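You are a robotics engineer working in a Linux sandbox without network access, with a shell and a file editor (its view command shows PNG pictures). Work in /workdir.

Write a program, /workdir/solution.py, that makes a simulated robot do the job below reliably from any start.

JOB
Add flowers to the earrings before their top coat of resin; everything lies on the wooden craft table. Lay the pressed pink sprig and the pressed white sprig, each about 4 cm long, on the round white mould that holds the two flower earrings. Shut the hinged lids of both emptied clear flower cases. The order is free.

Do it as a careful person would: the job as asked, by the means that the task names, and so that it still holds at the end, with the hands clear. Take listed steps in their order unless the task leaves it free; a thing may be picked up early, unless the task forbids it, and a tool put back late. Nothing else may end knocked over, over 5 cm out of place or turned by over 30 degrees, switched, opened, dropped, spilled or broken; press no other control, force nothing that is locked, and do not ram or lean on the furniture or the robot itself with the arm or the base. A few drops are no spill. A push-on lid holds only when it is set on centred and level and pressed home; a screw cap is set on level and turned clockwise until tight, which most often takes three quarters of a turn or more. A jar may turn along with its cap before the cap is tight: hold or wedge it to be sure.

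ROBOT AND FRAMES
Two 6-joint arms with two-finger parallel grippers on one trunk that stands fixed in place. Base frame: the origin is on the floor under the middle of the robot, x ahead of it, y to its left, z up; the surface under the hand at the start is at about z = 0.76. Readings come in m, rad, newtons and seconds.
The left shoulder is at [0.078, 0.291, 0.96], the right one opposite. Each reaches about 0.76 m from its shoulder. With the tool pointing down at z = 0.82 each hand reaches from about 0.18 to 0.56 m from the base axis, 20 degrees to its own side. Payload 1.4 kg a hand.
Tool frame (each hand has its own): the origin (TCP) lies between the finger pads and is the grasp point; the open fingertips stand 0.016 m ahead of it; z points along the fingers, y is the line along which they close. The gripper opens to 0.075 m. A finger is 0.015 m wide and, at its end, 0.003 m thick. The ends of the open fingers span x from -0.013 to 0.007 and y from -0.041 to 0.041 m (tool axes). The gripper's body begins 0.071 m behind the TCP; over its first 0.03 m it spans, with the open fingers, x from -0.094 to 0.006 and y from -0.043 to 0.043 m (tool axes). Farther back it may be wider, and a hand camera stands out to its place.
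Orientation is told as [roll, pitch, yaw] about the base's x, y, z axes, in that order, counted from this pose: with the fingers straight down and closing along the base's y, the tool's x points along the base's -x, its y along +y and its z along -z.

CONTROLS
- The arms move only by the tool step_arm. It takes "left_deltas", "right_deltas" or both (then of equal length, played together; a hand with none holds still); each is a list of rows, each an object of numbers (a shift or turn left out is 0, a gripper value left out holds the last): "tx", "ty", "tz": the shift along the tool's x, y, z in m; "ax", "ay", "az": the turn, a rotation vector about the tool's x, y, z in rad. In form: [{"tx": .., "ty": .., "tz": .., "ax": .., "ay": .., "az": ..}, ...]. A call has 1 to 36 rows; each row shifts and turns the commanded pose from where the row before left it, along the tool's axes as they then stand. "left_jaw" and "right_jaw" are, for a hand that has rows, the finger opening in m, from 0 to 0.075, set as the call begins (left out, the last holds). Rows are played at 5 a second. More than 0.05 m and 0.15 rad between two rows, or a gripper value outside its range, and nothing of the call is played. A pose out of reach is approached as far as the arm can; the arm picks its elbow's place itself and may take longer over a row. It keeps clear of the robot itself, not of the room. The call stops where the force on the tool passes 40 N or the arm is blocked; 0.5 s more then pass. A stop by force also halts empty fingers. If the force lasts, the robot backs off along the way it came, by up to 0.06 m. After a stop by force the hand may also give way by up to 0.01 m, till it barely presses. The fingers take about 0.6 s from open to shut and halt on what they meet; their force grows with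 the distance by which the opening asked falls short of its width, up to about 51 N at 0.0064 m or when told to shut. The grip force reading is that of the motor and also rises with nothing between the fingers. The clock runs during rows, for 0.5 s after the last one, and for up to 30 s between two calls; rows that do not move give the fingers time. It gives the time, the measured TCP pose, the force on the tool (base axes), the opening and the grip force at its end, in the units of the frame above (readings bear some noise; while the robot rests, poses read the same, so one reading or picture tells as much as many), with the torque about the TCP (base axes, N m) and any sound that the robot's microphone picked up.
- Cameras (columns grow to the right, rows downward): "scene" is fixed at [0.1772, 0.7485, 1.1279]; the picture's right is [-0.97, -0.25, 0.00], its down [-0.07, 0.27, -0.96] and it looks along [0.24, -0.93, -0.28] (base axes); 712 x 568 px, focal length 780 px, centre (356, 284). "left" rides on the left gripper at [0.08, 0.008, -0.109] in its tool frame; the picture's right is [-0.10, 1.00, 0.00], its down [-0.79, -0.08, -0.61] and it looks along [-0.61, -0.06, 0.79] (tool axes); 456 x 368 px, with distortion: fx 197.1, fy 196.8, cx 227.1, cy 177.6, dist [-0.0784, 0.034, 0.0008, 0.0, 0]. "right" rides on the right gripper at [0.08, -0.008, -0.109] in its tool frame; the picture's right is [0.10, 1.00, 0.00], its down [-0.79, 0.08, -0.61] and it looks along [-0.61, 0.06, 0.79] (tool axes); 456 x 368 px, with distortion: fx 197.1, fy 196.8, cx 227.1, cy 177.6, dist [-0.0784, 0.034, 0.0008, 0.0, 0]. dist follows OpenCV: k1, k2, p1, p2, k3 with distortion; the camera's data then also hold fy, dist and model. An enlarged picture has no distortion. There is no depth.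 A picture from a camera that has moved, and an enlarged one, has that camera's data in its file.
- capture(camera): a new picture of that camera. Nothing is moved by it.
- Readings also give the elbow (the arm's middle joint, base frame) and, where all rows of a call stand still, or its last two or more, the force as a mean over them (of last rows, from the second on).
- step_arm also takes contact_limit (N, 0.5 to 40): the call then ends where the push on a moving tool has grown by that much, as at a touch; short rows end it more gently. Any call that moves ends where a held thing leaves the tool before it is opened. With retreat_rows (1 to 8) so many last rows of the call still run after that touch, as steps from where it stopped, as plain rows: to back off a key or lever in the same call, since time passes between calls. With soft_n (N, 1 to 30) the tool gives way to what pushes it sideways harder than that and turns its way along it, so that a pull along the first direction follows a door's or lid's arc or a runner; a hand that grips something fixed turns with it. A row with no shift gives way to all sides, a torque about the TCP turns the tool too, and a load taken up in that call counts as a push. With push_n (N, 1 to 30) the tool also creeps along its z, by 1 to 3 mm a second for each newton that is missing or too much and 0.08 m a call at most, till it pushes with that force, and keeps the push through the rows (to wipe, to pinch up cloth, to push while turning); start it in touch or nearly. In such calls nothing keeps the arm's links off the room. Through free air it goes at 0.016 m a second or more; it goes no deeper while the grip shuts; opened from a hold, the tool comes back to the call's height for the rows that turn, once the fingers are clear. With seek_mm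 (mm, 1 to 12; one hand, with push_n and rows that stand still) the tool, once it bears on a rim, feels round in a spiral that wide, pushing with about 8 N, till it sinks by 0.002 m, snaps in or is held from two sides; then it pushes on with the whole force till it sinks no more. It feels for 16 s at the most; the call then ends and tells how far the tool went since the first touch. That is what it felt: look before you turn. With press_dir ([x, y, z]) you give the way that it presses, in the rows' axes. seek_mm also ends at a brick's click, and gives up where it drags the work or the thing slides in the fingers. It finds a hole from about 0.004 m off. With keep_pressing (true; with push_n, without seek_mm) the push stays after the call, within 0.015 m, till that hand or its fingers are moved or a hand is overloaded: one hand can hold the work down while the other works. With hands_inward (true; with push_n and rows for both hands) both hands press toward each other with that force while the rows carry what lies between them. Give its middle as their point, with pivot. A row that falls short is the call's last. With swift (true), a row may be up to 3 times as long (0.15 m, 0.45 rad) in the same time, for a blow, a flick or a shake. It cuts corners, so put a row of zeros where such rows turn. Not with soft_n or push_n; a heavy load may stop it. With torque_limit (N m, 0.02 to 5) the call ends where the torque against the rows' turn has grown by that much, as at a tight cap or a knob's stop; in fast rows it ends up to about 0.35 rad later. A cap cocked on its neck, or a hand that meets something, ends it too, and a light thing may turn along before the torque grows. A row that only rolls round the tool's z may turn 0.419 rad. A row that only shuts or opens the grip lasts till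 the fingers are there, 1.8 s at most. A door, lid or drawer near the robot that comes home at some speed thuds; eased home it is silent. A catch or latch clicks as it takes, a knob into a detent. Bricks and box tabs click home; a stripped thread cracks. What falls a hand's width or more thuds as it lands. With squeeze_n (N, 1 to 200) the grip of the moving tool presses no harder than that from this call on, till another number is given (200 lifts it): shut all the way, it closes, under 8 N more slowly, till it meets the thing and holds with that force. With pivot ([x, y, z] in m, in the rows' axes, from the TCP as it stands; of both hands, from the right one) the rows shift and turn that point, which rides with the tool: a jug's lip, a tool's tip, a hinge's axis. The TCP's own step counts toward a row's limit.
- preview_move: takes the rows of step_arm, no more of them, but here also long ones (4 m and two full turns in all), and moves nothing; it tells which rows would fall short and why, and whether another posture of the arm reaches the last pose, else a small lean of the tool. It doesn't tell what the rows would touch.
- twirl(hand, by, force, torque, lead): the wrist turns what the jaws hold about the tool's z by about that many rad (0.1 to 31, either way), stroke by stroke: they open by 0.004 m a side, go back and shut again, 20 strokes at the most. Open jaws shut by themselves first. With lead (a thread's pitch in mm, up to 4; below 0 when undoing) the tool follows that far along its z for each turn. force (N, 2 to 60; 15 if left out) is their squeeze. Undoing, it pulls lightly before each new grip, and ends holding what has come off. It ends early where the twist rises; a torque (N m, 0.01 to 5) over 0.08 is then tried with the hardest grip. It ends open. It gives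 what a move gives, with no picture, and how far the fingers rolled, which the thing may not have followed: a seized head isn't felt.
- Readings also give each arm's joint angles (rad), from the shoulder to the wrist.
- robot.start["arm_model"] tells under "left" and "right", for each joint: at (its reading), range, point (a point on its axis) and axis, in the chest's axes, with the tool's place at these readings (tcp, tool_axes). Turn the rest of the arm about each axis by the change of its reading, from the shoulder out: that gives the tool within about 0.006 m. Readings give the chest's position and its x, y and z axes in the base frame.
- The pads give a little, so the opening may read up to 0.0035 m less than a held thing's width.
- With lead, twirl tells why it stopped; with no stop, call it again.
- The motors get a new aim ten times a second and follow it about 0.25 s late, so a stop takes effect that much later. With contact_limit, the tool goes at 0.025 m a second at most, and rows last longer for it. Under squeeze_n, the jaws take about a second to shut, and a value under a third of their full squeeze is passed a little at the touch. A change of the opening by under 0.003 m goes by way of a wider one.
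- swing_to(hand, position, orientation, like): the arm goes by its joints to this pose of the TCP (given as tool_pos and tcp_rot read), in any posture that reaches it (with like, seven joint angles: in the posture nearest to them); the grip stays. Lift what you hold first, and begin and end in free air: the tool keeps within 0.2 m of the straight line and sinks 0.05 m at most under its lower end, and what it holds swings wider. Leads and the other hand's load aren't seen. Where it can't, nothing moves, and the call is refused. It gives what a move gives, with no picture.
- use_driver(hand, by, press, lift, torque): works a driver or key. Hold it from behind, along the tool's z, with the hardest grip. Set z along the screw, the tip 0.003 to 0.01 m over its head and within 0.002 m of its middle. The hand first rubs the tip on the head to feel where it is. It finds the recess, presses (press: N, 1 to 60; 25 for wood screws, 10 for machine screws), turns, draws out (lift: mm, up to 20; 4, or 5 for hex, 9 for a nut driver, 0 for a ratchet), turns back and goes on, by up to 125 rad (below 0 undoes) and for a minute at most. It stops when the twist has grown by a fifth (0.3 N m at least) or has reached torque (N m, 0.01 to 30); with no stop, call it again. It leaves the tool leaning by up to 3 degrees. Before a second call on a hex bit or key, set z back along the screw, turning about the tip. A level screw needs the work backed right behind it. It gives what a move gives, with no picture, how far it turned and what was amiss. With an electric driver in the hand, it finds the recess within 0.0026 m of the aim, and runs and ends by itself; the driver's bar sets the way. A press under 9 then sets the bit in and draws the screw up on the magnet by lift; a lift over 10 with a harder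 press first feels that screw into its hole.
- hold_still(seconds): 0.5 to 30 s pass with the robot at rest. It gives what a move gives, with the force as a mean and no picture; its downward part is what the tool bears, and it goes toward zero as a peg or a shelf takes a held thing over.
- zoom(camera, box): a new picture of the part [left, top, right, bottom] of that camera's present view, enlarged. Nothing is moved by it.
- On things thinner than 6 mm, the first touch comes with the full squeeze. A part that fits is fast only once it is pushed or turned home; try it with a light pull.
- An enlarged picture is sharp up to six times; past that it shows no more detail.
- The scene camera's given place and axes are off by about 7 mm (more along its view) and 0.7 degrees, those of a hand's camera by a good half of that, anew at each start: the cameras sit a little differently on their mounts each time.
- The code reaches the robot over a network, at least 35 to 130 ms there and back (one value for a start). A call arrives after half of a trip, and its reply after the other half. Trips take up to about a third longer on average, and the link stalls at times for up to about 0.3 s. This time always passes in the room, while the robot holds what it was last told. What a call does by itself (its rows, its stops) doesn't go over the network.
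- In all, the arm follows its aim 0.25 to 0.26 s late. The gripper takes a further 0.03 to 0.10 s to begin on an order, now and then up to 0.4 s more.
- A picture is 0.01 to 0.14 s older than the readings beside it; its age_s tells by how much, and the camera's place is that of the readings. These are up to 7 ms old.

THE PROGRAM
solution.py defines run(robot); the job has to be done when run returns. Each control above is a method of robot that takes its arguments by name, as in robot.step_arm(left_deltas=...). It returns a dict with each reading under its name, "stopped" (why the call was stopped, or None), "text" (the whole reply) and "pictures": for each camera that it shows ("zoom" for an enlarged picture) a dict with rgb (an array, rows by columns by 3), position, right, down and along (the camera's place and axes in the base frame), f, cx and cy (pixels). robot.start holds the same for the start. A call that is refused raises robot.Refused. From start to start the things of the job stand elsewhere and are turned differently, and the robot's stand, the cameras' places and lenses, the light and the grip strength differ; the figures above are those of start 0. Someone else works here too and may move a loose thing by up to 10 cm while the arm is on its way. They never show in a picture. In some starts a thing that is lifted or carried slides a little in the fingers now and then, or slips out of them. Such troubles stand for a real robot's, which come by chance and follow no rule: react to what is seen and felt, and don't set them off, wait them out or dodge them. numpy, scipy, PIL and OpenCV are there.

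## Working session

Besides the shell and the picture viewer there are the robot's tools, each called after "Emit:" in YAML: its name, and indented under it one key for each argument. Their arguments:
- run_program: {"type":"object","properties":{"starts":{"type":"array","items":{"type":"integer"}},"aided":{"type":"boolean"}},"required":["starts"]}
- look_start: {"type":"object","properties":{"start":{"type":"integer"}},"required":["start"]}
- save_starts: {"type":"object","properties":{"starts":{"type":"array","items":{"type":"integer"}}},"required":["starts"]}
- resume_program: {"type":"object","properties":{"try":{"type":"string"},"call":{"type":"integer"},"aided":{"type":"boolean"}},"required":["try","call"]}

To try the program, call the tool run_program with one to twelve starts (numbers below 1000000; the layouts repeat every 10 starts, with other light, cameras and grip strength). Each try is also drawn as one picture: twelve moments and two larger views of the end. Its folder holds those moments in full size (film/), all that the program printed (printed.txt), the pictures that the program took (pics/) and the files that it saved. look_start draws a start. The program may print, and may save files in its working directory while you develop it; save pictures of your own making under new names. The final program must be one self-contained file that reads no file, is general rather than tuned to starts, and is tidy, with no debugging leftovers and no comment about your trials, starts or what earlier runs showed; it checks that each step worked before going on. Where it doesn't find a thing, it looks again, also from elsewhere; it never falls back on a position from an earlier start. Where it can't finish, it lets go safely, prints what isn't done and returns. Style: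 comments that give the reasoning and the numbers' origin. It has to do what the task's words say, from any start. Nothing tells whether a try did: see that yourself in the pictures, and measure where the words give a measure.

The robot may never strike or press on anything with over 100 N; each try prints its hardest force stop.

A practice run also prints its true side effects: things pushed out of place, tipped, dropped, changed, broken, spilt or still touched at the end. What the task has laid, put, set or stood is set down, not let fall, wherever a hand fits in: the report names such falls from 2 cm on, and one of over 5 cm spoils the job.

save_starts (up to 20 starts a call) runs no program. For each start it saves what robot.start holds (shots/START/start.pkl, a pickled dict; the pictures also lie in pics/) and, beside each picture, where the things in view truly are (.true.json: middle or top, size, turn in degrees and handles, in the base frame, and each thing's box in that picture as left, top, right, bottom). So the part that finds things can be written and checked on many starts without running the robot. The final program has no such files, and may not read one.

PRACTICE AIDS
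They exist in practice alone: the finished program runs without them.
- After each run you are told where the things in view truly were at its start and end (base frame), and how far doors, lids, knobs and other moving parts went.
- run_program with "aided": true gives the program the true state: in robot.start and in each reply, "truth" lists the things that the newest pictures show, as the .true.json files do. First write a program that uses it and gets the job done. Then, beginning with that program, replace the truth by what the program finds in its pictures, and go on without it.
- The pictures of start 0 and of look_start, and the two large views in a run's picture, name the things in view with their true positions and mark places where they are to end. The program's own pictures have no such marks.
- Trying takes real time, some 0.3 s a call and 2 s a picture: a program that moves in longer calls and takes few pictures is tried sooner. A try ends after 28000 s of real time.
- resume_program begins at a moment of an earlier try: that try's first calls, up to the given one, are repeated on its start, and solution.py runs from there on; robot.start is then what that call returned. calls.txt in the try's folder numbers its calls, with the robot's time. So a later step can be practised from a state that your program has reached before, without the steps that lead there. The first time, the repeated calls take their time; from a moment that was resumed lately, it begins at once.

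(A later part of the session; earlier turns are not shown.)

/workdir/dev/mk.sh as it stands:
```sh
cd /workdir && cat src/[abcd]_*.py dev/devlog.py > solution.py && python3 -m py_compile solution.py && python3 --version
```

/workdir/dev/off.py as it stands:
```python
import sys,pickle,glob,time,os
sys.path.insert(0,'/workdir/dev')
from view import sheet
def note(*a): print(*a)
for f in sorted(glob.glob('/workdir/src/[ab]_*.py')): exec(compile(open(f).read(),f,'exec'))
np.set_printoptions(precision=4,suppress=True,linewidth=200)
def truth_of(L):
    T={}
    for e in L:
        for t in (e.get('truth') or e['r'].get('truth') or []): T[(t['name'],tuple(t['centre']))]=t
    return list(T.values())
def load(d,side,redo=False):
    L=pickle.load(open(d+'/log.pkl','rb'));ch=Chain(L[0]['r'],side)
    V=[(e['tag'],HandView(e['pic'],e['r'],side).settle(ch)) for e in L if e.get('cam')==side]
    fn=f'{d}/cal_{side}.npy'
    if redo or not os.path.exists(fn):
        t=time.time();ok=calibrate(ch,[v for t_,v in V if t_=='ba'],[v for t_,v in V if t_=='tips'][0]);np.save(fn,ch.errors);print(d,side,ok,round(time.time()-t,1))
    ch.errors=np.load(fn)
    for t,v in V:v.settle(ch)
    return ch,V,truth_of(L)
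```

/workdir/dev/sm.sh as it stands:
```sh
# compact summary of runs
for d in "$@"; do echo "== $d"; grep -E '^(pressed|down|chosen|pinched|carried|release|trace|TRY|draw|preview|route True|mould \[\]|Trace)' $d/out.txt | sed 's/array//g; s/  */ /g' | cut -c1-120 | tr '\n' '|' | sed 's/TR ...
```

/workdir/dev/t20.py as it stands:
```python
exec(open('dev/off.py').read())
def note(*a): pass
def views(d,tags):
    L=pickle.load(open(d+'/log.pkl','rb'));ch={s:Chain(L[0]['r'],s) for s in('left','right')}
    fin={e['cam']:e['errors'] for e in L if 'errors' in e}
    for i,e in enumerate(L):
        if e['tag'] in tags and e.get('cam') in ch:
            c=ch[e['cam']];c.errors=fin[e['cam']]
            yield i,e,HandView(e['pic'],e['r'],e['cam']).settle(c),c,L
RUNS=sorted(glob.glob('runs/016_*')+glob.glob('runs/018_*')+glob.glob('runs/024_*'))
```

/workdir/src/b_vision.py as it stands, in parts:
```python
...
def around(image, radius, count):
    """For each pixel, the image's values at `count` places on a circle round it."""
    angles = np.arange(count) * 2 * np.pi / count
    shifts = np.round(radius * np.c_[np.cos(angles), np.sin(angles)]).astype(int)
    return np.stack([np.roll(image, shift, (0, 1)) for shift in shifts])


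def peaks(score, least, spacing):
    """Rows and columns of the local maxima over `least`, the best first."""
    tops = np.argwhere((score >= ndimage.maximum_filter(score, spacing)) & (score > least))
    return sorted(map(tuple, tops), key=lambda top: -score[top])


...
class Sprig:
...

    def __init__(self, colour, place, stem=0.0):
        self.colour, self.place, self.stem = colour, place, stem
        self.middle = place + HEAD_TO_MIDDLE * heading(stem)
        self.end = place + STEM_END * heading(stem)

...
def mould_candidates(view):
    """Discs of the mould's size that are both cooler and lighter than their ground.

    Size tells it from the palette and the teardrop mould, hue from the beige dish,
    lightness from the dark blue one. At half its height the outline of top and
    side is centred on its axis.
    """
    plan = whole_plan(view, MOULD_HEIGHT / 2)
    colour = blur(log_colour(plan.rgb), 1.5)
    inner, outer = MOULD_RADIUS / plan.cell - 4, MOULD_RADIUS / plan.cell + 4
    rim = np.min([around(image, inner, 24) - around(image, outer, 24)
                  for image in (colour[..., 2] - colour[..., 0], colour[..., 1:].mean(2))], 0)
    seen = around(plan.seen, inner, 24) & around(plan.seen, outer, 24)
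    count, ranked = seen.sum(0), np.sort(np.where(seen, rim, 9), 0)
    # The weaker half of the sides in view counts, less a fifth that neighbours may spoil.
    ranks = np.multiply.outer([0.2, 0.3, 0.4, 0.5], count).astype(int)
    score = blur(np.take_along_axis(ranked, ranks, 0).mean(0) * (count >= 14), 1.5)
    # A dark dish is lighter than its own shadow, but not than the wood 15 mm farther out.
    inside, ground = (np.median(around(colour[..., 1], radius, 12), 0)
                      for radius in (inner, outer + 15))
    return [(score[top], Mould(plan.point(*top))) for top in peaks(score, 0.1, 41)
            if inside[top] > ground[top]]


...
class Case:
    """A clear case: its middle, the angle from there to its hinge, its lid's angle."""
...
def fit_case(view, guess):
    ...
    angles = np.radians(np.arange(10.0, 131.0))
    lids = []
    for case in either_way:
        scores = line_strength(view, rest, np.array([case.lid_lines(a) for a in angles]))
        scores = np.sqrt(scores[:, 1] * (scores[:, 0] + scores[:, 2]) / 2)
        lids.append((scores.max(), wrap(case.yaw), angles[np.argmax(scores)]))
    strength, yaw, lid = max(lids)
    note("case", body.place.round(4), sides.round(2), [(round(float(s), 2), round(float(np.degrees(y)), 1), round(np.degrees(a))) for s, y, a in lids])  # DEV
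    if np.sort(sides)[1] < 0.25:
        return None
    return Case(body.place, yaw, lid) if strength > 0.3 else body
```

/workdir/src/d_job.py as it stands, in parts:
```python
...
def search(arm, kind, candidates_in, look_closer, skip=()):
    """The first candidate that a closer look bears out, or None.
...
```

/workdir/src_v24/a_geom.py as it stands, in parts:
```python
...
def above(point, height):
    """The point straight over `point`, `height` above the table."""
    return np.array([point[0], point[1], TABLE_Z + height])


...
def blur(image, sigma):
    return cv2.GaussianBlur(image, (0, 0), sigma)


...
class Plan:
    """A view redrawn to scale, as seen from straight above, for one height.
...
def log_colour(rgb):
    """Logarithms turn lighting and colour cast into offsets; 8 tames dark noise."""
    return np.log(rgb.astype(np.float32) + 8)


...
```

Emit:
run_program:
  starts: [10049,532,6045]
  aided: true

```text
start 10049: the program ran to its end; ended at 34 s after 28 calls; force stops 0; side effects: none; picture: runs/028_start10049/film.png
truly, at the start (base frame, m): pressed sprig middle [0.401, -0.273, 0.761], turned 150.0 degrees; round silicone mould middle [0.55, -0.25, 0.765], turned -90.0 degrees; pressed sprig middle [0.254, -0.178, 0.761], turned -1.0 degrees; pink flower case lid middle [0.54, 0.155, 0.803], turned to 110.0 degrees (shut 0.0, open 125.0); white flower case lid middle [0.535, 0.255, 0.803], turned to 110.0 degrees (shut 0.0, open 125.0); white flower case middle [0.495, 0.255, 0.767], turned -90.0 degrees; pink flower case middle [0.5, 0.155, 0.767], turned -90.0 degrees; teardrop mould middle [0.53, 0.36, 0.764], turned -90.0 degrees; tweezers middle [0.52, -0.028, 0.764], turned 7.0 degrees; tweezer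 leaf middle [0.511, -0.024, 0.764], turned to -0.0 degrees (shut 0.0, open 5.0); flower dish middle [0.505, 0.045, 0.767], turned -90.0 degrees; agate palette middle [0.557, -0.169, 0.763], turned -90.0 degrees; silicone spatula middle [0.631, 0.367, 0.764], turned -20.0 degrees; flower earring middle [0.555, -0.232, 0.769], turned -90.0 degrees; flower earring middle [0.552, -0.268, 0.769], turned -90.0 degrees; thirty second key middle [0.748, 0.182, 0.847], slid to -0.0 (shut 0.0, open 0.002)
truly, at the end (base frame, m): pressed sprig middle [0.401, -0.273, 0.761], turned 150.0 degrees; round silicone mould middle [0.55, -0.25, 0.765], turned -90.0 degrees; pressed sprig middle [0.254, -0.178, 0.761], turned -1.0 degrees; pink flower case lid middle [0.54, 0.155, 0.803], turned to 110.0 degrees (shut 0.0, open 125.0); white flower case lid middle [0.535, 0.255, 0.803], turned to 110.0 degrees (shut 0.0, open 125.0); agate palette middle [0.557, -0.169, 0.763], turned -90.0 degrees; flower earring middle [0.555, -0.232, 0.769], turned -90.0 degrees; flower earring middle [0.552, -0.268, 0.769], turned -90.0 degrees; nozzle collar middle [0.615, -0.251, 0.779], turned 48.0 degrees; tweezers middle [0.52, -0.028, 0.764], turned 7.0 degrees; tweezer leaf middle [0.511, -0.024, 0.764], turned to -0.0 degrees (shut 0.0, open 5.0); resin bottle middle [0.668, -0.298, 0.78], turned 48.0 degrees; dried floret middle [0.492, 0.036, 0.764], turned -90.0 degrees; flower dish middle [0.505, 0.045, 0.767], turned -90.0 degrees; stir stick middle [0.742, -0.293, 0.762], turned 173.0 degrees; pointed cap middle [0.52, -0.415, 0.784], turned -90.0 degrees
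truly, parts that move: pink flower case lid turns from 0 (shut) to 125 (open) degrees: 110 at the start, 110 to 110 on the way, 110 at the end; white flower case lid turns from 0 (shut) to 125 (open) degrees: 110 at the start, 110 to 110 on the way, 110 at the end; tweezer leaf turns from 0 (shut) to 5 (open) degrees: -0 at the start, -0 to -0 on the way, -0 at the end; thirty second key slides from 0 (shut) to 2 (open) mm: -0 at the start, -0 to -0 on the way, -0 at the end; stop key slides from 0 (shut) to 2 (open) mm: -0 at the start, -0 to -0 on the way, -0 at the end
blue []; trinket [(0.03, 0.011)]; trinket2 [(0.03, 0.004)]; palette [(0.0, 0.01)];

start 532: the program ran to its end; ended at 35 s after 28 calls; force stops 0; side effects: none; picture: runs/028_start532/film.png
truly, at the start (base frame, m): pressed sprig middle [0.317, -0.283, 0.761], turned -140.0 degrees; round silicone mould middle [0.5, -0.3, 0.765], turned -90.0 degrees; pressed sprig middle [0.361, -0.273, 0.761], turned 5.0 degrees; pink flower case lid middle [0.49, 0.105, 0.803], turned to 110.0 degrees (shut 0.0, open 125.0); white flower case lid middle [0.485, 0.205, 0.803], turned to 110.0 degrees (shut 0.0, open 125.0); white flower case middle [0.445, 0.205, 0.767], turned -90.0 degrees; pink flower case middle [0.45, 0.105, 0.767], turned -90.0 degrees; tweezers middle [0.47, -0.078, 0.764], turned 7.0 degrees; tweezer leaf middle [0.461, -0.074, 0.764], turned to -0.0 degrees (shut 0.0, open 5.0); agate palette middle [0.507, -0.219, 0.763], turned -90.0 degrees; flower earring middle [0.505, -0.282, 0.769], turned -90.0 degrees; flower dish middle [0.455, -0.005, 0.767], turned -90.0 degrees; flower earring middle [0.502, -0.318, 0.769], turned -90.0 degrees; teardrop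 mould middle [0.48, 0.31, 0.764], turned -90.0 degrees; nozzle collar middle [0.565, -0.301, 0.779], turned 48.0 degrees; silicone spatula middle [0.581, 0.317, 0.764], turned -20.0 degrees
truly, at the end (base frame, m): pressed sprig middle [0.317, -0.283, 0.761], turned -140.0 degrees; round silicone mould middle [0.5, -0.3, 0.765], turned -90.0 degrees; pressed sprig middle [0.361, -0.273, 0.761], turned 5.0 degrees; pink flower case lid middle [0.49, 0.105, 0.803], turned to 110.0 degrees (shut 0.0, open 125.0); white flower case lid middle [0.485, 0.205, 0.803], turned to 110.0 degrees (shut 0.0, open 125.0); agate palette middle [0.507, -0.219, 0.763], turned -90.0 degrees; flower earring middle [0.505, -0.282, 0.769], turned -90.0 degrees; nozzle collar middle [0.565, -0.301, 0.779], turned 48.0 degrees; flower earring middle [0.502, -0.318, 0.769], turned -90.0 degrees; tweezers middle [0.47, -0.078, 0.764], turned 7.0 degrees; tweezer leaf middle [0.461, -0.074, 0.764], turned to -0.0 degrees (shut 0.0, open 5.0); resin bottle middle [0.618, -0.348, 0.78], turned 48.0 degrees; dried floret middle [0.453, -0.021, 0.764], turned -90.0 degrees; stir stick middle [0.692, -0.344, 0.762], turned 173.0 degrees; dried floret middle [0.442, -0.014, 0.764], turned -90.0 degrees; dried floret middle [0.454, -0.007, 0.764], turned -90.0 degrees
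truly, parts that move: pink flower case lid turns from 0 (shut) to 125 (open) degrees: 110 at the start, 110 to 110 on the way, 110 at the end; white flower case lid turns from 0 (shut) to 125 (open) degrees: 110 at the start, 110 to 110 on the way, 110 at the end; tweezer leaf turns from 0 (shut) to 5 (open) degrees: -0 at the start, -0 to -0 on the way, -0 at the end; stop key slides from 0 (shut) to 2 (open) mm: -0 at the start, -0 to -0 on the way, -0 at the end; two minute key slides from 0 (shut) to 2 (open) mm: -0 at the start, -0 to -0 on the way, -0 at the end; sixty second key slides from 0 (shut) to 2 (open) mm: -0 at the start, -0 to -0 on the way, -0 at the end
blue []; trinket [(0.04, 0.015)]; trinket2 [(0.04, 0.011)]; palette [];

start 6045: the program ran to its end; ended at 34 s after 28 calls; force stops 0; side effects: none; picture: runs/028_start6045/film.png
truly, at the start (base frame, m): pressed sprig middle [0.415, -0.008, 0.761], turned -43.0 degrees; round silicone mould middle [0.55, -0.25, 0.765], turned -90.0 degrees; pressed sprig middle [0.468, -0.242, 0.761], turned -81.0 degrees; pink flower case lid middle [0.54, 0.155, 0.803], turned to 110.0 degrees (shut 0.0, open 125.0); white flower case lid middle [0.535, 0.255, 0.803], turned to 110.0 degrees (shut 0.0, open 125.0); pink flower case middle [0.5, 0.155, 0.767], turned -90.0 degrees; white flower case middle [0.495, 0.255, 0.767], turned -90.0 degrees; flower dish middle [0.505, 0.045, 0.767], turned -90.0 degrees; teardrop mould middle [0.53, 0.36, 0.764], turned -90.0 degrees; tweezer leaf middle [0.511, -0.024, 0.764], turned to -0.0 degrees (shut 0.0, open 5.0); tweezers middle [0.52, -0.028, 0.764], turned 7.0 degrees; silicone spatula middle [0.631, 0.367, 0.764],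 turned -20.0 degrees; agate palette middle [0.557, -0.169, 0.763], turned -90.0 degrees; thirty second key middle [0.748, 0.182, 0.847], slid to -0.0 (shut 0.0, open 0.002); sixty second key middle [0.748, 0.159, 0.847], slid to -0.0 (shut 0.0, open 0.002); two minute key middle [0.748, 0.136, 0.847], slid to -0.0 (shut 0.0, open 0.002)
truly, at the end (base frame, m): pressed sprig middle [0.415, -0.008, 0.761], turned -43.0 degrees; round silicone mould middle [0.55, -0.25, 0.765], turned -90.0 degrees; pressed sprig middle [0.468, -0.242, 0.761], turned -81.0 degrees; pink flower case lid middle [0.54, 0.155, 0.803], turned to 110.0 degrees (shut 0.0, open 125.0); white flower case lid middle [0.535, 0.255, 0.803], turned to 110.0 degrees (shut 0.0, open 125.0); agate palette middle [0.557, -0.169, 0.763], turned -90.0 degrees; flower earring middle [0.555, -0.232, 0.769], turned -90.0 degrees; flower earring middle [0.552, -0.268, 0.769], turned -90.0 degrees; nozzle collar middle [0.615, -0.251, 0.779], turned 48.0 degrees; tweezers middle [0.52, -0.028, 0.764], turned 7.0 degrees; tweezer leaf middle [0.511, -0.024, 0.764], turned to -0.0 degrees (shut 0.0, open 5.0); resin bottle middle [0.668, -0.298, 0.78], turned 48.0 degrees; flower dish middle [0.505, 0.045, 0.767], turned -90.0 degrees; stir stick middle [0.742, -0.294, 0.762], turned 173.0 degrees; pointed cap middle [0.52, -0.415, 0.784], turned -90.0 degrees; stir stick middle [0.71, -0.005, 0.762], turned 6.0 degrees
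truly, parts that move: pink flower case lid turns from 0 (shut) to 125 (open) degrees: 110 at the start, 110 to 110 on the way, 110 at the end; white flower case lid turns from 0 (shut) to 125 (open) degrees: 110 at the start, 110 to 110 on the way, 110 at the end; tweezer leaf turns from 0 (shut) to 5 (open) degrees: -0 at the start, -0 to -0 on the way, -0 at the end; thirty second key slides from 0 (shut) to 2 (open) mm: -0 at the start, -0 to -0 on the way, -0 at the end; sixty second key slides from 0 (shut) to 2 (open) mm: -0 at the start, -0 to -0 on the way, -0 at the end; two minute key slides from 0 (shut) to 2 (open) mm: -0 at the start, -0 to -0 on the way, -0 at the end; stop key slides from 0 (shut) to 2 (open) mm: -0 at the start, -0 to -0 on the way, -0 at the end
blue []; trinket [(0.04, 0.01)]; trinket2 [(0.04, 0.005)]; palette [(0.01, 0.014)];
```

```bash
cd /workdir; cat > dev/t25.py <<'E'
exec(open('dev/t20.py').read())
import re
A=[];B=[]
def marg(v,P):
    plan=Plan(v,above(P,0.0055),0.065,0.001);c=blur(log_colour(plan.rgb),1.5)[...,1]
    return float(np.median(around(c,36,12),0)[65,65]-np.median(around(c,59,12),0)[65,65]),plan.seen[25:105,25:105].mean()
for d in RUNS:
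    out=open(d+'/out.txt').read()
    mp=np.array(re.search(r'visit mould 0 \[([^\]]*)\]',out)[1].split(),float)
    for i,e,v,c,L in views(d,('see_mould','get_bearings')):
        if e['cam']!='right': continue
        if e['tag']=='see_mould':
            m=re.search(r'array\(\[([^\]]*)\]\)\)\] %d\n'%i,out)
            A.append((round(marg(v,np.array(m[1].split(','),float))[0],2),d[5:],i))
        elif v.focal[0]<250:
            a,s=marg(v,mp+[-0.045,0.3,0])
            if s>0.8: B.append((round(a,2),d[5:],i))
print(len(A),sorted(A)[:8]);print(len(B),sorted(B)[-5:])
E
python3 dev/t25.py
```

```text
173 [(0.26, '016_start36', 29), (0.26, '024_start523', 48), (0.26, '024_start523', 57), (0.27, '024_start523', 29), (0.27, '024_start523', 36), (0.28, '016_start33', 36), (0.28, '024_start509', 49), (0.28, '024_start516', 43)]
99 [(-0.28, '024_start545', 27), (-0.26, '018_start6045', 27), (-0.24, '016_start31', 27), (-0.24, '024_start509', 27), (-0.19, '018_start9048', 22)]
```

```bash
cd /workdir; python3 - <<'E'
def sub(f,a,b):
    s=open(f).read();assert s.count(a)==1,(f,a);open(f,'w').write(s.replace(a,b))
v='src/b_vision.py'
sub(v,"for top in peaks(score, 0.1, 41)\n","for top in peaks(score, 0.08, 41)\n")
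E
sh dev/mk.sh
```

```text
Python 3.13.15
```

Emit:
run_program:
  starts: [1040,516,546,501,557,519]

```text
start 1040: the program ran to its end; ended at 160 s after 127 calls; force stops 0; side effects: none; picture: runs/029_start1040/film.png
truly, at the start (base frame, m): pressed sprig middle [0.289, -0.282, 0.761], turned -4.0 degrees; round silicone mould middle [0.5, -0.3, 0.765], turned -90.0 degrees; pressed sprig middle [0.441, -0.214, 0.761], turned 122.0 degrees; pink flower case lid middle [0.49, 0.105, 0.803], turned to 110.0 degrees (shut 0.0, open 125.0); white flower case lid middle [0.485, 0.205, 0.803], turned to 110.0 degrees (shut 0.0, open 125.0); white flower case middle [0.445, 0.205, 0.767], turned -90.0 degrees; pink flower case middle [0.45, 0.105, 0.767], turned -90.0 degrees; teardrop mould middle [0.48, 0.31, 0.764], turned -90.0 degrees; flower dish middle [0.455, -0.005, 0.767], turned -90.0 degrees; tweezers middle [0.47, -0.078, 0.764], turned 7.0 degrees; tweezer leaf middle [0.461, -0.074, 0.764], turned to -0.0 degrees (shut 0.0, open 5.0); agate palette middle [0.507, -0.219, 0.763], turned -90.0 degrees; silicone spatula middle [0.581, 0.317, 0.764], turned -20.0 degrees; flower earring middle [0.505, -0.282, 0.769], turned -90.0 degrees; thirty second key middle [0.698, 0.132, 0.847], slid to -0.0 (shut 0.0, open 0.002); flower earring middle [0.502, -0.318, 0.769], turned -90.0 degrees
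truly, at the end (base frame, m): pressed sprig middle [0.492, -0.308, 0.772], turned -52.0 degrees; round silicone mould middle [0.5, -0.3, 0.765], turned -90.0 degrees; pressed sprig middle [0.51, -0.292, 0.772], turned 137.0 degrees; pink flower case lid middle [0.443, 0.104, 0.775], turned to -0.0 degrees (shut 0.0, open 125.0); white flower case lid middle [0.44, 0.205, 0.775], turned to -0.0 degrees (shut 0.0, open 125.0); white flower case middle [0.442, 0.205, 0.767], turned -90.0 degrees; teardrop mould middle [0.48, 0.31, 0.764], turned -90.0 degrees; flower earring middle [0.502, -0.318, 0.769], turned -90.0 degrees; flower earring middle [0.505, -0.282, 0.769], turned -90.0 degrees; pointed cap middle [0.47, -0.465, 0.784], turned -90.0 degrees; agate palette middle [0.507, -0.219, 0.763], turned -90.0 degrees; pink flower case middle [0.444, 0.104, 0.767], turned -90.0 degrees; nozzle collar middle [0.565, -0.301, 0.779], turned 48.0 degrees; silicone spatula middle [0.581, 0.317, 0.764], turned -20.0 degrees; tweezers middle [0.47, -0.078, 0.764], turned 7.0 degrees; tweezer leaf middle [0.461, -0.074, 0.764], turned to -0.0 degrees (shut 0.0, open 5.0)
truly, parts that move: pink flower case lid turns from 0 (shut) to 125 (open) degrees: 110 at the start, -0 to 110 on the way, -0 at the end; white flower case lid turns from 0 (shut) to 125 (open) degrees: 110 at the start, -0 to 110 on the way, -0 at the end; tweezer leaf turns from 0 (shut) to 5 (open) degrees: -0 at the start, -0 to -0 on the way, -0 at the end; thirty second key slides from 0 (shut) to 2 (open) mm: -0 at the start, -0 to -0 on the way, -0 at the end; sixty second key slides from 0 (shut) to 2 (open) mm: -0 at the start, -0 to -0 on the way, -0 at the end; two minute key slides from 0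 (shut) to 2 (open) mm: -0 at the start, -0 to -0 on the way, -0 at the end; lamp drawer slides from 0 (shut) to 125 (open) mm: 0 at the start, 0 to 0 on the way, 0 at the end; stop key slides from 0 (shut) to 2 (open) mm: -0 at the start, -0 to -0 on the way, -0 at the end
Done.

start 516: the program ran to its end; ended at 178 s after 128 calls; force stops 0; side effects: none; picture: runs/029_start516/film.png
truly, at the start (base frame, m): pressed sprig middle [0.297, -0.184, 0.761], turned 72.0 degrees; round silicone mould middle [0.55, -0.3, 0.765], turned -90.0 degrees; pressed sprig middle [0.378, -0.285, 0.761], turned -101.0 degrees; pink flower case lid middle [0.54, 0.105, 0.803], turned to 110.0 degrees (shut 0.0, open 125.0); white flower case lid middle [0.535, 0.205, 0.803], turned to 110.0 degrees (shut 0.0, open 125.0); tweezers middle [0.52, -0.078, 0.764], turned 7.0 degrees; tweezer leaf middle [0.511, -0.074, 0.764], turned to -0.0 degrees (shut 0.0, open 5.0); flower dish middle [0.505, -0.005, 0.767], turned -90.0 degrees; pink flower case middle [0.5, 0.105, 0.767], turned -90.0 degrees; white flower case middle [0.495, 0.205, 0.767], turned -90.0 degrees; agate palette middle [0.557, -0.219, 0.763], turned -90.0 degrees; flower earring middle [0.555, -0.282, 0.769], turned -90.0 degrees; flower earring middle [0.552, -0.318, 0.769], turned -90.0 degrees; teardrop mould middle [0.53, 0.31, 0.764], turned -90.0 degrees; nozzle collar middle [0.615, -0.301, 0.779], turned 48.0 degrees
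truly, at the end (base frame, m): pressed sprig middle [0.545, -0.302, 0.772], turned 110.0 degrees; round silicone mould middle [0.551, -0.3, 0.765], turned -90.0 degrees; pressed sprig middle [0.562, -0.297, 0.772], turned -72.0 degrees; pink flower case lid middle [0.494, 0.105, 0.775], turned to -0.0 degrees (shut 0.0, open 125.0); white flower case lid middle [0.49, 0.204, 0.775], turned to -0.0 degrees (shut 0.0, open 125.0); white flower case middle [0.491, 0.204, 0.767], turned -89.0 degrees; teardrop mould middle [0.53, 0.31, 0.764], turned -90.0 degrees; flower earring middle [0.552, -0.318, 0.769], turned -89.0 degrees; flower earring middle [0.555, -0.282, 0.769], turned -90.0 degrees; pointed cap middle [0.52, -0.465, 0.784], turned -90.0 degrees; agate palette middle [0.557, -0.219, 0.763], turned -90.0 degrees; pink flower case middle [0.495, 0.105, 0.767], turned -89.0 degrees; tweezers middle [0.52, -0.078, 0.764], turned 7.0 degrees; tweezer leaf middle [0.511, -0.074, 0.764], turned to -0.0 degrees (shut 0.0, open 5.0); nozzle collar middle [0.615, -0.301, 0.779], turned 48.0 degrees; finished ring middle [0.515, -0.557, 0.765], turned -70.0 degrees
truly, parts that move: pink flower case lid turns from 0 (shut) to 125 (open) degrees: 110 at the start, -0 to 110 on the way, -0 at the end; white flower case lid turns from 0 (shut) to 125 (open) degrees: 110 at the start, -0 to 110 on the way, -0 at the end; tweezer leaf turns from 0 (shut) to 5 (open) degrees: -0 at the start, -0 to -0 on the way, -0 at the end; sixty second key slides from 0 (shut) to 2 (open) mm: -0 at the start, -0 to -0 on the way, -0 at the end; two minute key slides from 0 (shut) to 2 (open) mm: -0 at the start, -0 to -0 on the way, -0 at the end; stop key slides from 0 (shut) to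 2 (open) mm: -0 at the start, -0 to -0 on the way, -0 at the end; lamp drawer slides from 0 (shut) to 125 (open) mm: 0 at the start, 0 to 0 on the way, 0 at the end; thirty second key slides from 0 (shut) to 2 (open) mm: -0 at the start, -0 to -0 on the way, -0 at the end
Done.

start 546: the program ran to its end; ended at 172 s after 127 calls; force stops 0; side effects: none; picture: runs/029_start546/film.png
truly, at the start (base frame, m): pressed sprig middle [0.297, -0.184, 0.761], turned 72.0 degrees; round silicone mould middle [0.55, -0.3, 0.765], turned -90.0 degrees; pressed sprig middle [0.378, -0.285, 0.761], turned -101.0 degrees; pink flower case lid middle [0.54, 0.105, 0.803], turned to 110.0 degrees (shut 0.0, open 125.0); white flower case lid middle [0.535, 0.205, 0.803], turned to 110.0 degrees (shut 0.0, open 125.0); tweezers middle [0.52, -0.078, 0.764], turned 7.0 degrees; tweezer leaf middle [0.511, -0.074, 0.764], turned to -0.0 degrees (shut 0.0, open 5.0); flower dish middle [0.505, -0.005, 0.767], turned -90.0 degrees; agate palette middle [0.557, -0.219, 0.763], turned -90.0 degrees; flower earring middle [0.555, -0.282, 0.769], turned -90.0 degrees; flower earring middle [0.552, -0.318, 0.769], turned -90.0 degrees; white flower case middle [0.495, 0.205, 0.767], turned -90.0 degrees; pink flower case middle [0.5, 0.105, 0.767], turned -90.0 degrees; nozzle collar middle [0.615, -0.301, 0.779], turned 48.0 degrees; teardrop mould middle [0.53, 0.31, 0.764], turned -90.0 degrees; pointed cap middle [0.52, -0.465, 0.784], turned -90.0 degrees
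truly, at the end (base frame, m): pressed sprig middle [0.538, -0.3, 0.772], turned -89.0 degrees; round silicone mould middle [0.553, -0.3, 0.765], turned -89.0 degrees; pressed sprig middle [0.565, -0.294, 0.772], turned -71.0 degrees; pink flower case lid middle [0.494, 0.105, 0.775], turned to -0.0 degrees (shut 0.0, open 125.0); white flower case lid middle [0.489, 0.205, 0.775], turned to -0.0 degrees (shut 0.0, open 125.0); white flower case middle [0.49, 0.205, 0.767], turned -90.0 degrees; teardrop mould middle [0.53, 0.31, 0.764], turned -90.0 degrees; flower earring middle [0.555, -0.318, 0.769], turned -89.0 degrees; pointed cap middle [0.52, -0.465, 0.784], turned -90.0 degrees; flower earring middle [0.557, -0.282, 0.769], turned -89.0 degrees; agate palette middle [0.557, -0.219, 0.763], turned -90.0 degrees; pink flower case middle [0.495, 0.105, 0.767], turned -90.0 degrees; tweezers middle [0.52, -0.078, 0.764], turned 7.0 degrees; nozzle collar middle [0.615, -0.301, 0.779], turned 48.0 degrees; tweezer leaf middle [0.511, -0.074, 0.764], turned to -0.0 degrees (shut 0.0, open 5.0); finished ring middle [0.515, -0.557, 0.765], turned -70.0 degrees
truly, parts that move: pink flower case lid turns from 0 (shut) to 125 (open) degrees: 110 at the start, -0 to 110 on the way, -0 at the end; white flower case lid turns from 0 (shut) to 125 (open) degrees: 110 at the start, 0 to 110 on the way, -0 at the end; tweezer leaf turns from 0 (shut) to 5 (open) degrees: -0 at the start, -0 to -0 on the way, -0 at the end; thirty second key slides from 0 (shut) to 2 (open) mm: -0 at the start, -0 to -0 on the way, -0 at the end; sixty second key slides from 0 (shut) to 2 (open) mm: -0 at the start, -0 to -0 on the way, -0 at the end; two minute key slides from 0 (shut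) to 2 (open) mm: -0 at the start, -0 to -0 on the way, -0 at the end; lamp drawer slides from 0 (shut) to 125 (open) mm: 0 at the start, 0 to 0 on the way, 0 at the end; stop key slides from 0 (shut) to 2 (open) mm: -0 at the start, -0 to -0 on the way, -0 at the end
Done.

start 501: the program ran to its end; ended at 170 s after 135 calls; force stops 0; side effects: none; picture: runs/029_start501/film.png
truly, at the start (base frame, m): pressed sprig middle [0.222, -0.086, 0.761], turned -98.0 degrees; round silicone mould middle [0.5, -0.25, 0.765], turned -90.0 degrees; pressed sprig middle [0.383, -0.168, 0.761], turned 21.0 degrees; pink flower case lid middle [0.49, 0.155, 0.803], turned to 110.0 degrees (shut 0.0, open 125.0); white flower case lid middle [0.485, 0.255, 0.803], turned to 110.0 degrees (shut 0.0, open 125.0); white flower case middle [0.445, 0.255, 0.767], turned -90.0 degrees; pink flower case middle [0.45, 0.155, 0.767], turned -90.0 degrees; tweezers middle [0.47, -0.028, 0.764], turned 7.0 degrees; tweezer leaf middle [0.461, -0.024, 0.764], turned to -0.0 degrees (shut 0.0, open 5.0); flower dish middle [0.455, 0.045, 0.767], turned -90.0 degrees; teardrop mould middle [0.48, 0.36, 0.764], turned -90.0 degrees; agate palette middle [0.507, -0.169, 0.763], turned -90.0 degrees; flower earring middle [0.505, -0.232, 0.769], turned -90.0 degrees; flower earring middle [0.502, -0.268, 0.769], turned -90.0 degrees; silicone spatula middle [0.581, 0.367, 0.764], turned -20.0 degrees; nozzle collar middle [0.565, -0.251, 0.779], turned 48.0 degrees
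truly, at the end (base frame, m): pressed sprig middle [0.492, -0.24, 0.772], turned -137.0 degrees; round silicone mould middle [0.5, -0.25, 0.765], turned -90.0 degrees; pressed sprig middle [0.515, -0.255, 0.772], turned 68.0 degrees; pink flower case lid middle [0.445, 0.154, 0.775], turned to -0.0 degrees (shut 0.0, open 125.0); white flower case lid middle [0.44, 0.255, 0.775], turned to -0.0 degrees (shut 0.0, open 125.0); white flower case middle [0.441, 0.255, 0.767], turned -90.0 degrees; pointed cap middle [0.47, -0.415, 0.784], turned -90.0 degrees; teardrop mould middle [0.48, 0.36, 0.764], turned -90.0 degrees; flower earring middle [0.502, -0.268, 0.769], turned -90.0 degrees; flower earring middle [0.505, -0.232, 0.769], turned -90.0 degrees; pink flower case middle [0.446, 0.154, 0.767], turned -90.0 degrees; finished ring middle [0.465, -0.507, 0.765], turned -70.0 degrees; agate palette middle [0.507, -0.169, 0.763], turned -90.0 degrees; trinket dish middle [0.465, -0.525, 0.767], turned -90.0 degrees; nozzle collar middle [0.565, -0.251, 0.779], turned 48.0 degrees; finished ring middle [0.464, -0.542, 0.765], turned -10.0 degrees
truly, parts that move: pink flower case lid turns from 0 (shut) to 125 (open) degrees: 110 at the start, -0 to 110 on the way, -0 at the end; white flower case lid turns from 0 (shut) to 125 (open) degrees: 110 at the start, -0 to 110 on the way, -0 at the end; tweezer leaf turns from 0 (shut) to 5 (open) degrees: -0 at the start, -0 to -0 on the way, -0 at the end; thirty second key slides from 0 (shut) to 2 (open) mm: -0 at the start, -0 to -0 on the way, -0 at the end; sixty second key slides from 0 (shut) to 2 (open) mm: -0 at the start, -0 to -0 on the way, -0 at the end; lamp drawer slides from 0 (shut) to 125 (open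) mm: 0 at the start, 0 to 0 on the way, 0 at the end
Done.

start 557: the program ran to its end; ended at 180 s after 143 calls; force stops 0; side effects: none; picture: runs/029_start557/film.png
truly, at the start (base frame, m): pressed sprig middle [0.426, -0.19, 0.761], turned -159.0 degrees; round silicone mould middle [0.5, -0.3, 0.765], turned -90.0 degrees; pressed sprig middle [0.288, -0.402, 0.761], turned -85.0 degrees; pink flower case lid middle [0.49, 0.105, 0.803], turned to 110.0 degrees (shut 0.0, open 125.0); white flower case lid middle [0.485, 0.205, 0.803], turned to 110.0 degrees (shut 0.0, open 125.0); tweezers middle [0.47, -0.078, 0.764], turned 7.0 degrees; pink flower case middle [0.45, 0.105, 0.767], turned -90.0 degrees; tweezer leaf middle [0.461, -0.074, 0.764], turned to -0.0 degrees (shut 0.0, open 5.0); white flower case middle [0.445, 0.205, 0.767], turned -90.0 degrees; flower dish middle [0.455, -0.005, 0.767], turned -90.0 degrees; agate palette middle [0.507, -0.219, 0.763], turned -90.0 degrees; flower earring middle [0.505, -0.282, 0.769], turned -90.0 degrees; flower earring middle [0.502, -0.318, 0.769], turned -90.0 degrees; teardrop mould middle [0.48, 0.31, 0.764], turned -90.0 degrees; nozzle collar middle [0.565, -0.301, 0.779], turned 48.0 degrees; silicone spatula middle [0.581, 0.317, 0.764], turned -20.0 degrees
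truly, at the end (base frame, m): pressed sprig middle [0.502, -0.28, 0.772], turned -156.0 degrees; round silicone mould middle [0.5, -0.298, 0.765], turned -89.0 degrees; pressed sprig middle [0.496, -0.312, 0.772], turned -9.0 degrees; pink flower case lid middle [0.444, 0.105, 0.775], turned to -0.0 degrees (shut 0.0, open 125.0); white flower case lid middle [0.44, 0.205, 0.775], turned to -0.0 degrees (shut 0.0, open 125.0); flower earring middle [0.502, -0.316, 0.769], turned -89.0 degrees; white flower case middle [0.441, 0.205, 0.767], turned -90.0 degrees; teardrop mould middle [0.48, 0.31, 0.764], turned -90.0 degrees; flower earring middle [0.505, -0.281, 0.769], turned -89.0 degrees; pointed cap middle [0.47, -0.465, 0.784], turned -90.0 degrees; agate palette middle [0.507, -0.219, 0.763], turned -90.0 degrees; nozzle collar middle [0.565, -0.301, 0.779], turned 48.0 degrees; pink flower case middle [0.445, 0.105, 0.767], turned -91.0 degrees; tweezers middle [0.47, -0.078, 0.764], turned 7.0 degrees; tweezer leaf middle [0.461, -0.074, 0.764], turned to -0.0 degrees (shut 0.0, open 5.0); finished ring middle [0.465, -0.557, 0.765], turned -70.0 degrees
truly, parts that move: pink flower case lid turns from 0 (shut) to 125 (open) degrees: 110 at the start, -0 to 110 on the way, -0 at the end; white flower case lid turns from 0 (shut) to 125 (open) degrees: 110 at the start, -0 to 110 on the way, -0 at the end; tweezer leaf turns from 0 (shut) to 5 (open) degrees: -0 at the start, -0 to -0 on the way, -0 at the end; lamp drawer slides from 0 (shut) to 125 (open) mm: 0 at the start, 0 to 0 on the way, 0 at the end
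Done.

start 519: the program ran to its end; ended at 177 s after 127 calls; force stops 0; side effects: none; picture: runs/029_start519/film.png
truly, at the start (base frame, m): pressed sprig middle [0.401, -0.273, 0.761], turned 150.0 degrees; round silicone mould middle [0.55, -0.25, 0.765], turned -90.0 degrees; pressed sprig middle [0.254, -0.178, 0.761], turned -1.0 degrees; pink flower case lid middle [0.54, 0.155, 0.803], turned to 110.0 degrees (shut 0.0, open 125.0); white flower case lid middle [0.535, 0.255, 0.803], turned to 110.0 degrees (shut 0.0, open 125.0); white flower case middle [0.495, 0.255, 0.767], turned -90.0 degrees; pink flower case middle [0.5, 0.155, 0.767], turned -90.0 degrees; tweezers middle [0.52, -0.028, 0.764], turned 7.0 degrees; tweezer leaf middle [0.511, -0.024, 0.764], turned to -0.0 degrees (shut 0.0, open 5.0); flower dish middle [0.505, 0.045, 0.767], turned -90.0 degrees; teardrop mould middle [0.53, 0.36, 0.764], turned -90.0 degrees; agate palette middle [0.557, -0.169, 0.763], turned -90.0 degrees; flower earring middle [0.555, -0.232, 0.769], turned -90.0 degrees; flower earring middle [0.552, -0.268, 0.769], turned -90.0 degrees; nozzle collar middle [0.615, -0.251, 0.779], turned 48.0 degrees; silicone spatula middle [0.631, 0.367, 0.764], turned -20.0 degrees
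truly, at the end (base frame, m): pressed sprig middle [0.536, -0.251, 0.772], turned -97.0 degrees; round silicone mould middle [0.55, -0.25, 0.765], turned -90.0 degrees; pressed sprig middle [0.571, -0.244, 0.772], turned 137.0 degrees; pink flower case lid middle [0.494, 0.155, 0.775], turned to -0.0 degrees (shut 0.0, open 125.0); white flower case lid middle [0.489, 0.254, 0.775], turned to -0.0 degrees (shut 0.0, open 125.0); white flower case middle [0.49, 0.254, 0.767], turned -90.0 degrees; pointed cap middle [0.52, -0.415, 0.784], turned -90.0 degrees; teardrop mould middle [0.53, 0.36, 0.764], turned -90.0 degrees; flower earring middle [0.552, -0.268, 0.769], turned -90.0 degrees; pink flower case middle [0.495, 0.155, 0.767], turned -90.0 degrees; flower earring middle [0.555, -0.232, 0.769], turned -90.0 degrees; finished ring middle [0.515, -0.507, 0.765], turned -70.0 degrees; trinket dish middle [0.515, -0.525, 0.767], turned -90.0 degrees; agate palette middle [0.557, -0.169, 0.763], turned -90.0 degrees; finished ring middle [0.515, -0.542, 0.765], turned -10.0 degrees; nozzle collar middle [0.615, -0.251, 0.779], turned 48.0 degrees
truly, parts that move: pink flower case lid turns from 0 (shut) to 125 (open) degrees: 110 at the start, -0 to 110 on the way, -0 at the end; white flower case lid turns from 0 (shut) to 125 (open) degrees: 110 at the start, -0 to 110 on the way, -0 at the end; tweezer leaf turns from 0 (shut) to 5 (open) degrees: -0 at the start, -0 to -0 on the way, -0 at the end; thirty second key slides from 0 (shut) to 2 (open) mm: -0 at the start, -0 to -0 on the way, -0 at the end; sixty second key slides from 0 (shut) to 2 (open) mm: -0 at the start, -0 to -0 on the way, -0 at the end; two minute key slides from 0 (shut) to 2 (open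) mm: -0 at the start, -0 to -0 on the way, -0 at the end; lamp drawer slides from 0 (shut) to 125 (open) mm: 0 at the start, 0 to 0 on the way, 0 at the end
Done.
```

```bash
cd /workdir; R=$(ls runs | tail -1 | cut -c1-3); sh dev/sm.sh runs/${R}_* | sed 's/preview[^|]*|//g; s/chosen[^|]*|//g' | cut -c1-200; for d in runs/${R}_*; do echo $d $(grep -E '^visit (white|mould)' $d/out.txt | awk '{print substr($2,1,1) $3 ":" $NF}') $(grep -E '^sprig white' $d/out.txt | awk '{print $(NF-2) "/" $NF}') '|' $(grep -E '^case' $d/out.txt | sed -E 's/.*\[\(([0-9.]+), [-0-9.]+, ([0-9]+)\), \(([0-9.]+).*/\1,\3/' ); done
```

```text
== runs/029_start1040
pressed True 0.0143|pressed True 0.0151|
TRY pink 0 False|down True [-0.3 -0.8 -1.2]|pinched 0.0153 10.5 None|carried 0.0153 10.8 None|release 10.2 [ 1. -0.3 1.1]|
TRY white 0 False|down True [ 0.8 -0.3 -2.1]|pinched 0.016 16.3 None|carried 0.016 16.3 None|release 16.3 [-0.4 0.3 1.2]|
== runs/029_start501
pressed True 0.014|pressed True 0.0157|
TRY pink 0 False|down True [ 0.7 -0.7 0.9]|pinched 0.0158 20.8 None|carried 0.0158 20.8 None|release 20.4 [2.8 1. 1. ]|
TRY white 0 False|down True [ 0. 0.6 -1.1]|pinched 0.0158 21.3 None|carried 0.0158 21.1 None|release 20.4 [1.1 1. 1.1]|
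== runs/029_start516
pressed True 0.0148|pressed True 0.0148|
TRY pink 0 False|down True [ 0.5 0.1 -0.2]|pinched 0.0149 11.5 None|carried 0.0149 11.1 None|release 11.2 [0.8 1.1 0. ]|
TRY white 0 False|down True [ 0.9 -0. -0.1]|pinched 0.0156 22.4 None|carried 0.0156 22.0 None|release 21.8 [0.3 0.3 0. ]|
== runs/029_start519
pressed True 0.0151|pressed True 0.0151|
TRY pink 0 False|down True [ 0.9 0.2 -0.3]|pinched 0.0157 21.5 None|carried 0.0157 21.5 None|release 22.0 [-0.1 -0.9 1.3]|
TRY white 0 False|down True [ 0.2 -0.1 1.2]|pinched 0.0151 11.6 None|carried 0.0151 11.1 None|release 11.5 [1.6 0.7 1.9]|
== runs/029_start546
pressed True 0.0149|pressed True 0.0153|
TRY pink 0 False|down True [ 1.2 -0.1 0. ]|pinched 0.0161 21.6 None|carried 0.0161 21.5 None|release 22.3 [ 2.5 -0.9 1.9]|
TRY white 0 False|down True [-0.2 -0.2 -0.3]|pinched 0.016 22.0 None|carried 0.016 22.1 None|release 22.1 [2.8 0.1 0.4]|
== runs/029_start557
pressed True 0.0141|pressed True 0.0146|
TRY pink 0 False|
TRY white 0 False|down True [ 1.2 -1.1 -0. ]|pinched 0.0158 25.4 None|carried 0.0158 24.9 None|release 25.1 [ 1.2 -0.7 -0.3]|
TRY pink 1 False|down True [ 0.8 0.8 -1.9]|pinched 0.0147 15.7 None|carried 0.0147 16.1 None|release 16.1 [ 1.2 -0.6 0. ]|
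runs/029_start1040 m0:0.16 m0:0.33 w0:0.14 m0:0.36 0.022/0.1 0.035/0.104 0.061/0.1 | 0.69,0.12 0.87,0.08 0.86,0.09 0.6,0.11 0.09,0.12 0.72,0.15 0.47,0.09 0.12,0.14
runs/029_start501 m0:0.27 m0:0.38 w0:0.22 m0:0.38 0.043/0.132 0.048/0.154 0.043/0.04 | 0.76,0.14 0.87,0.1 0.87,0.11 0.84,0.12 0.09,0.15 0.74,0.14 0.6,0.11 0.12,0.14
runs/029_start516 m0:0.27 m0:0.34 w0:0.21 m0:0.34 0.057/0.174 0.07/0.16 0.061/0.136 | 0.73,0.12 0.89,0.09 0.87,0.1 0.85,0.08 0.08,0.11 0.71,0.14 0.87,0.13 0.13,0.24
runs/029_start519 m0:0.22 m0:0.28 w0:0.24 m0:0.29 0.049/0.145 0.056/0.165 0.048/0.063 | 0.68,0.15 0.9,0.09 0.89,0.1 0.86,0.11 0.08,0.13 0.7,0.18 0.86,0.11 0.13,0.18
runs/029_start546 m0:0.17 m0:0.28 w0:0.19 m0:0.28 0.05/0.163 0.06/0.135 0.054/0.136 | 0.57,0.14 0.82,0.07 0.82,0.07 0.7,0.09 0.06,0.13 0.58,0.13 0.84,0.14 0.12,0.24
runs/029_start557 m0:0.29 m0:0.37 w0:0.22 m0:0.38 m0:0.38 0.041/0.161 0.062/0.165 0.06/0.101 0.064/0.085 | 0.79,0.14 0.92,0.1 0.93,0.09 0.84,0.11 0.11,0.12 0.78,0.14 0.62,0.09 0.16,0.14
```

```bash
cd /workdir; python3 - <<'E'
def sub(f,a,b):
    s=open(f).read();assert s.count(a)==1,(f,a);open(f,'w').write(s.replace(a,b))
v='src/b_vision.py'
sub(v,'''    if np.sort(sides)[1] < 0.25:
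        return None
    return Case(body.place, yaw, lid) if strength > 0.3 else body
''','''    # A true edge fills over half of its line; grain and crossing edges under a quarter.
    if np.sort(sides)[1] < 0.25:
        return None
    return Case(body.place, yaw, lid) if strength > 0.35 else body
''')
E
cat > dev/final.sh <<'E'
cd /workdir && cat src/[abcd]_*.py | grep -v '# DEV' > solution.py && python3 -m py_compile solution.py
E
sh dev/final.sh; wc -l solution.py; grep -n -i -E 'note\(|LOG\b|log_move|log_picture|DEV|trial|start [0-9]|earlier|pickle|open\(|truth' solution.py; awk 'length>100{print FILENAME": "FNR}' solution.py; grep -n ' $' solution.py | head -3
python3 - <<'E'
import ast,re,collections
s=open('/workdir/solution.py').read();t=ast.parse(s)
load=collections.Counter(n.id for n in ast.walk(t) if isinstance(n,ast.Name) and isinstance(n.ctx,ast.Load))
attr=collections.Counter(n.attr for n in ast.walk(t) if isinstance(n,ast.Attribute) and isinstance(n.ctx,ast.Load))
for n in ast.walk(t):
    if isinstance(n,(ast.FunctionDef,ast.ClassDef)) and not load[n.name] and not attr[n.name] and n.name not in('run','__init__'): print('unused def',n.name)
    if isinstance(n,ast.Attribute) and isinstance(n.ctx,ast.Store) and not attr[n.attr]: print('unused attr',n.attr)
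    if isinstance(n,ast.FunctionDef):
        l={m.id for m in ast.walk(n) if isinstance(m,ast.Name) and isinstance(m.ctx,ast.Load)}
        st={m.id for m in ast.walk(n) if isinstance(m,ast.Name) and isinstance(m.ctx,ast.Store)}|{a.arg for a in n.args.args}
        if st-l-{'_','self'}: print('unused in',n.name,st-l-{'_','self'})
for n in t.body:
    if isinstance(n,ast.Assign):
        for m in ast.walk(n):
            if isinstance(m,ast.Name) and isinstance(m.ctx,ast.Store) and not load[m.id]: print('unused const',m.id)
L=s.split('\n')
for i,l in enumerate(L):
    if re.match(r'(def|class) ',l) and not(L[i-1]=='' and (L[i-2]=='' or L[i-2].startswith('# ---'))): print('blank',i+1,l)
    if l.startswith('# ---'): print(i+1,repr(L[i-2][:20]),repr(L[i-1]),l[-20:])
print('\n\n\n\n' in s)
E
```

```text
1396 solution.py
266:    return np.log(rgb.astype(np.float32) + 8)
18 'from scipy.optimize ' '' ----------- geometry
135 '' '' --------- kinematics
262 '' '' -------- calibration
381 '' '' ----- finding things
705 '' '' ------------- motion
895 '' '' ---------- searching
987 '' '' --------------- lids
1070 '' '' ------------- sprigs
1368 '' '' ---------------- job
False
```

```bash
cd /workdir; cp solution.py final_v30.py; rm -rf src_v30; cp -r src src_v30; md5sum solution.py
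```

```text
5549b896994f657e8ea2114608cd6f43  solution.py
```

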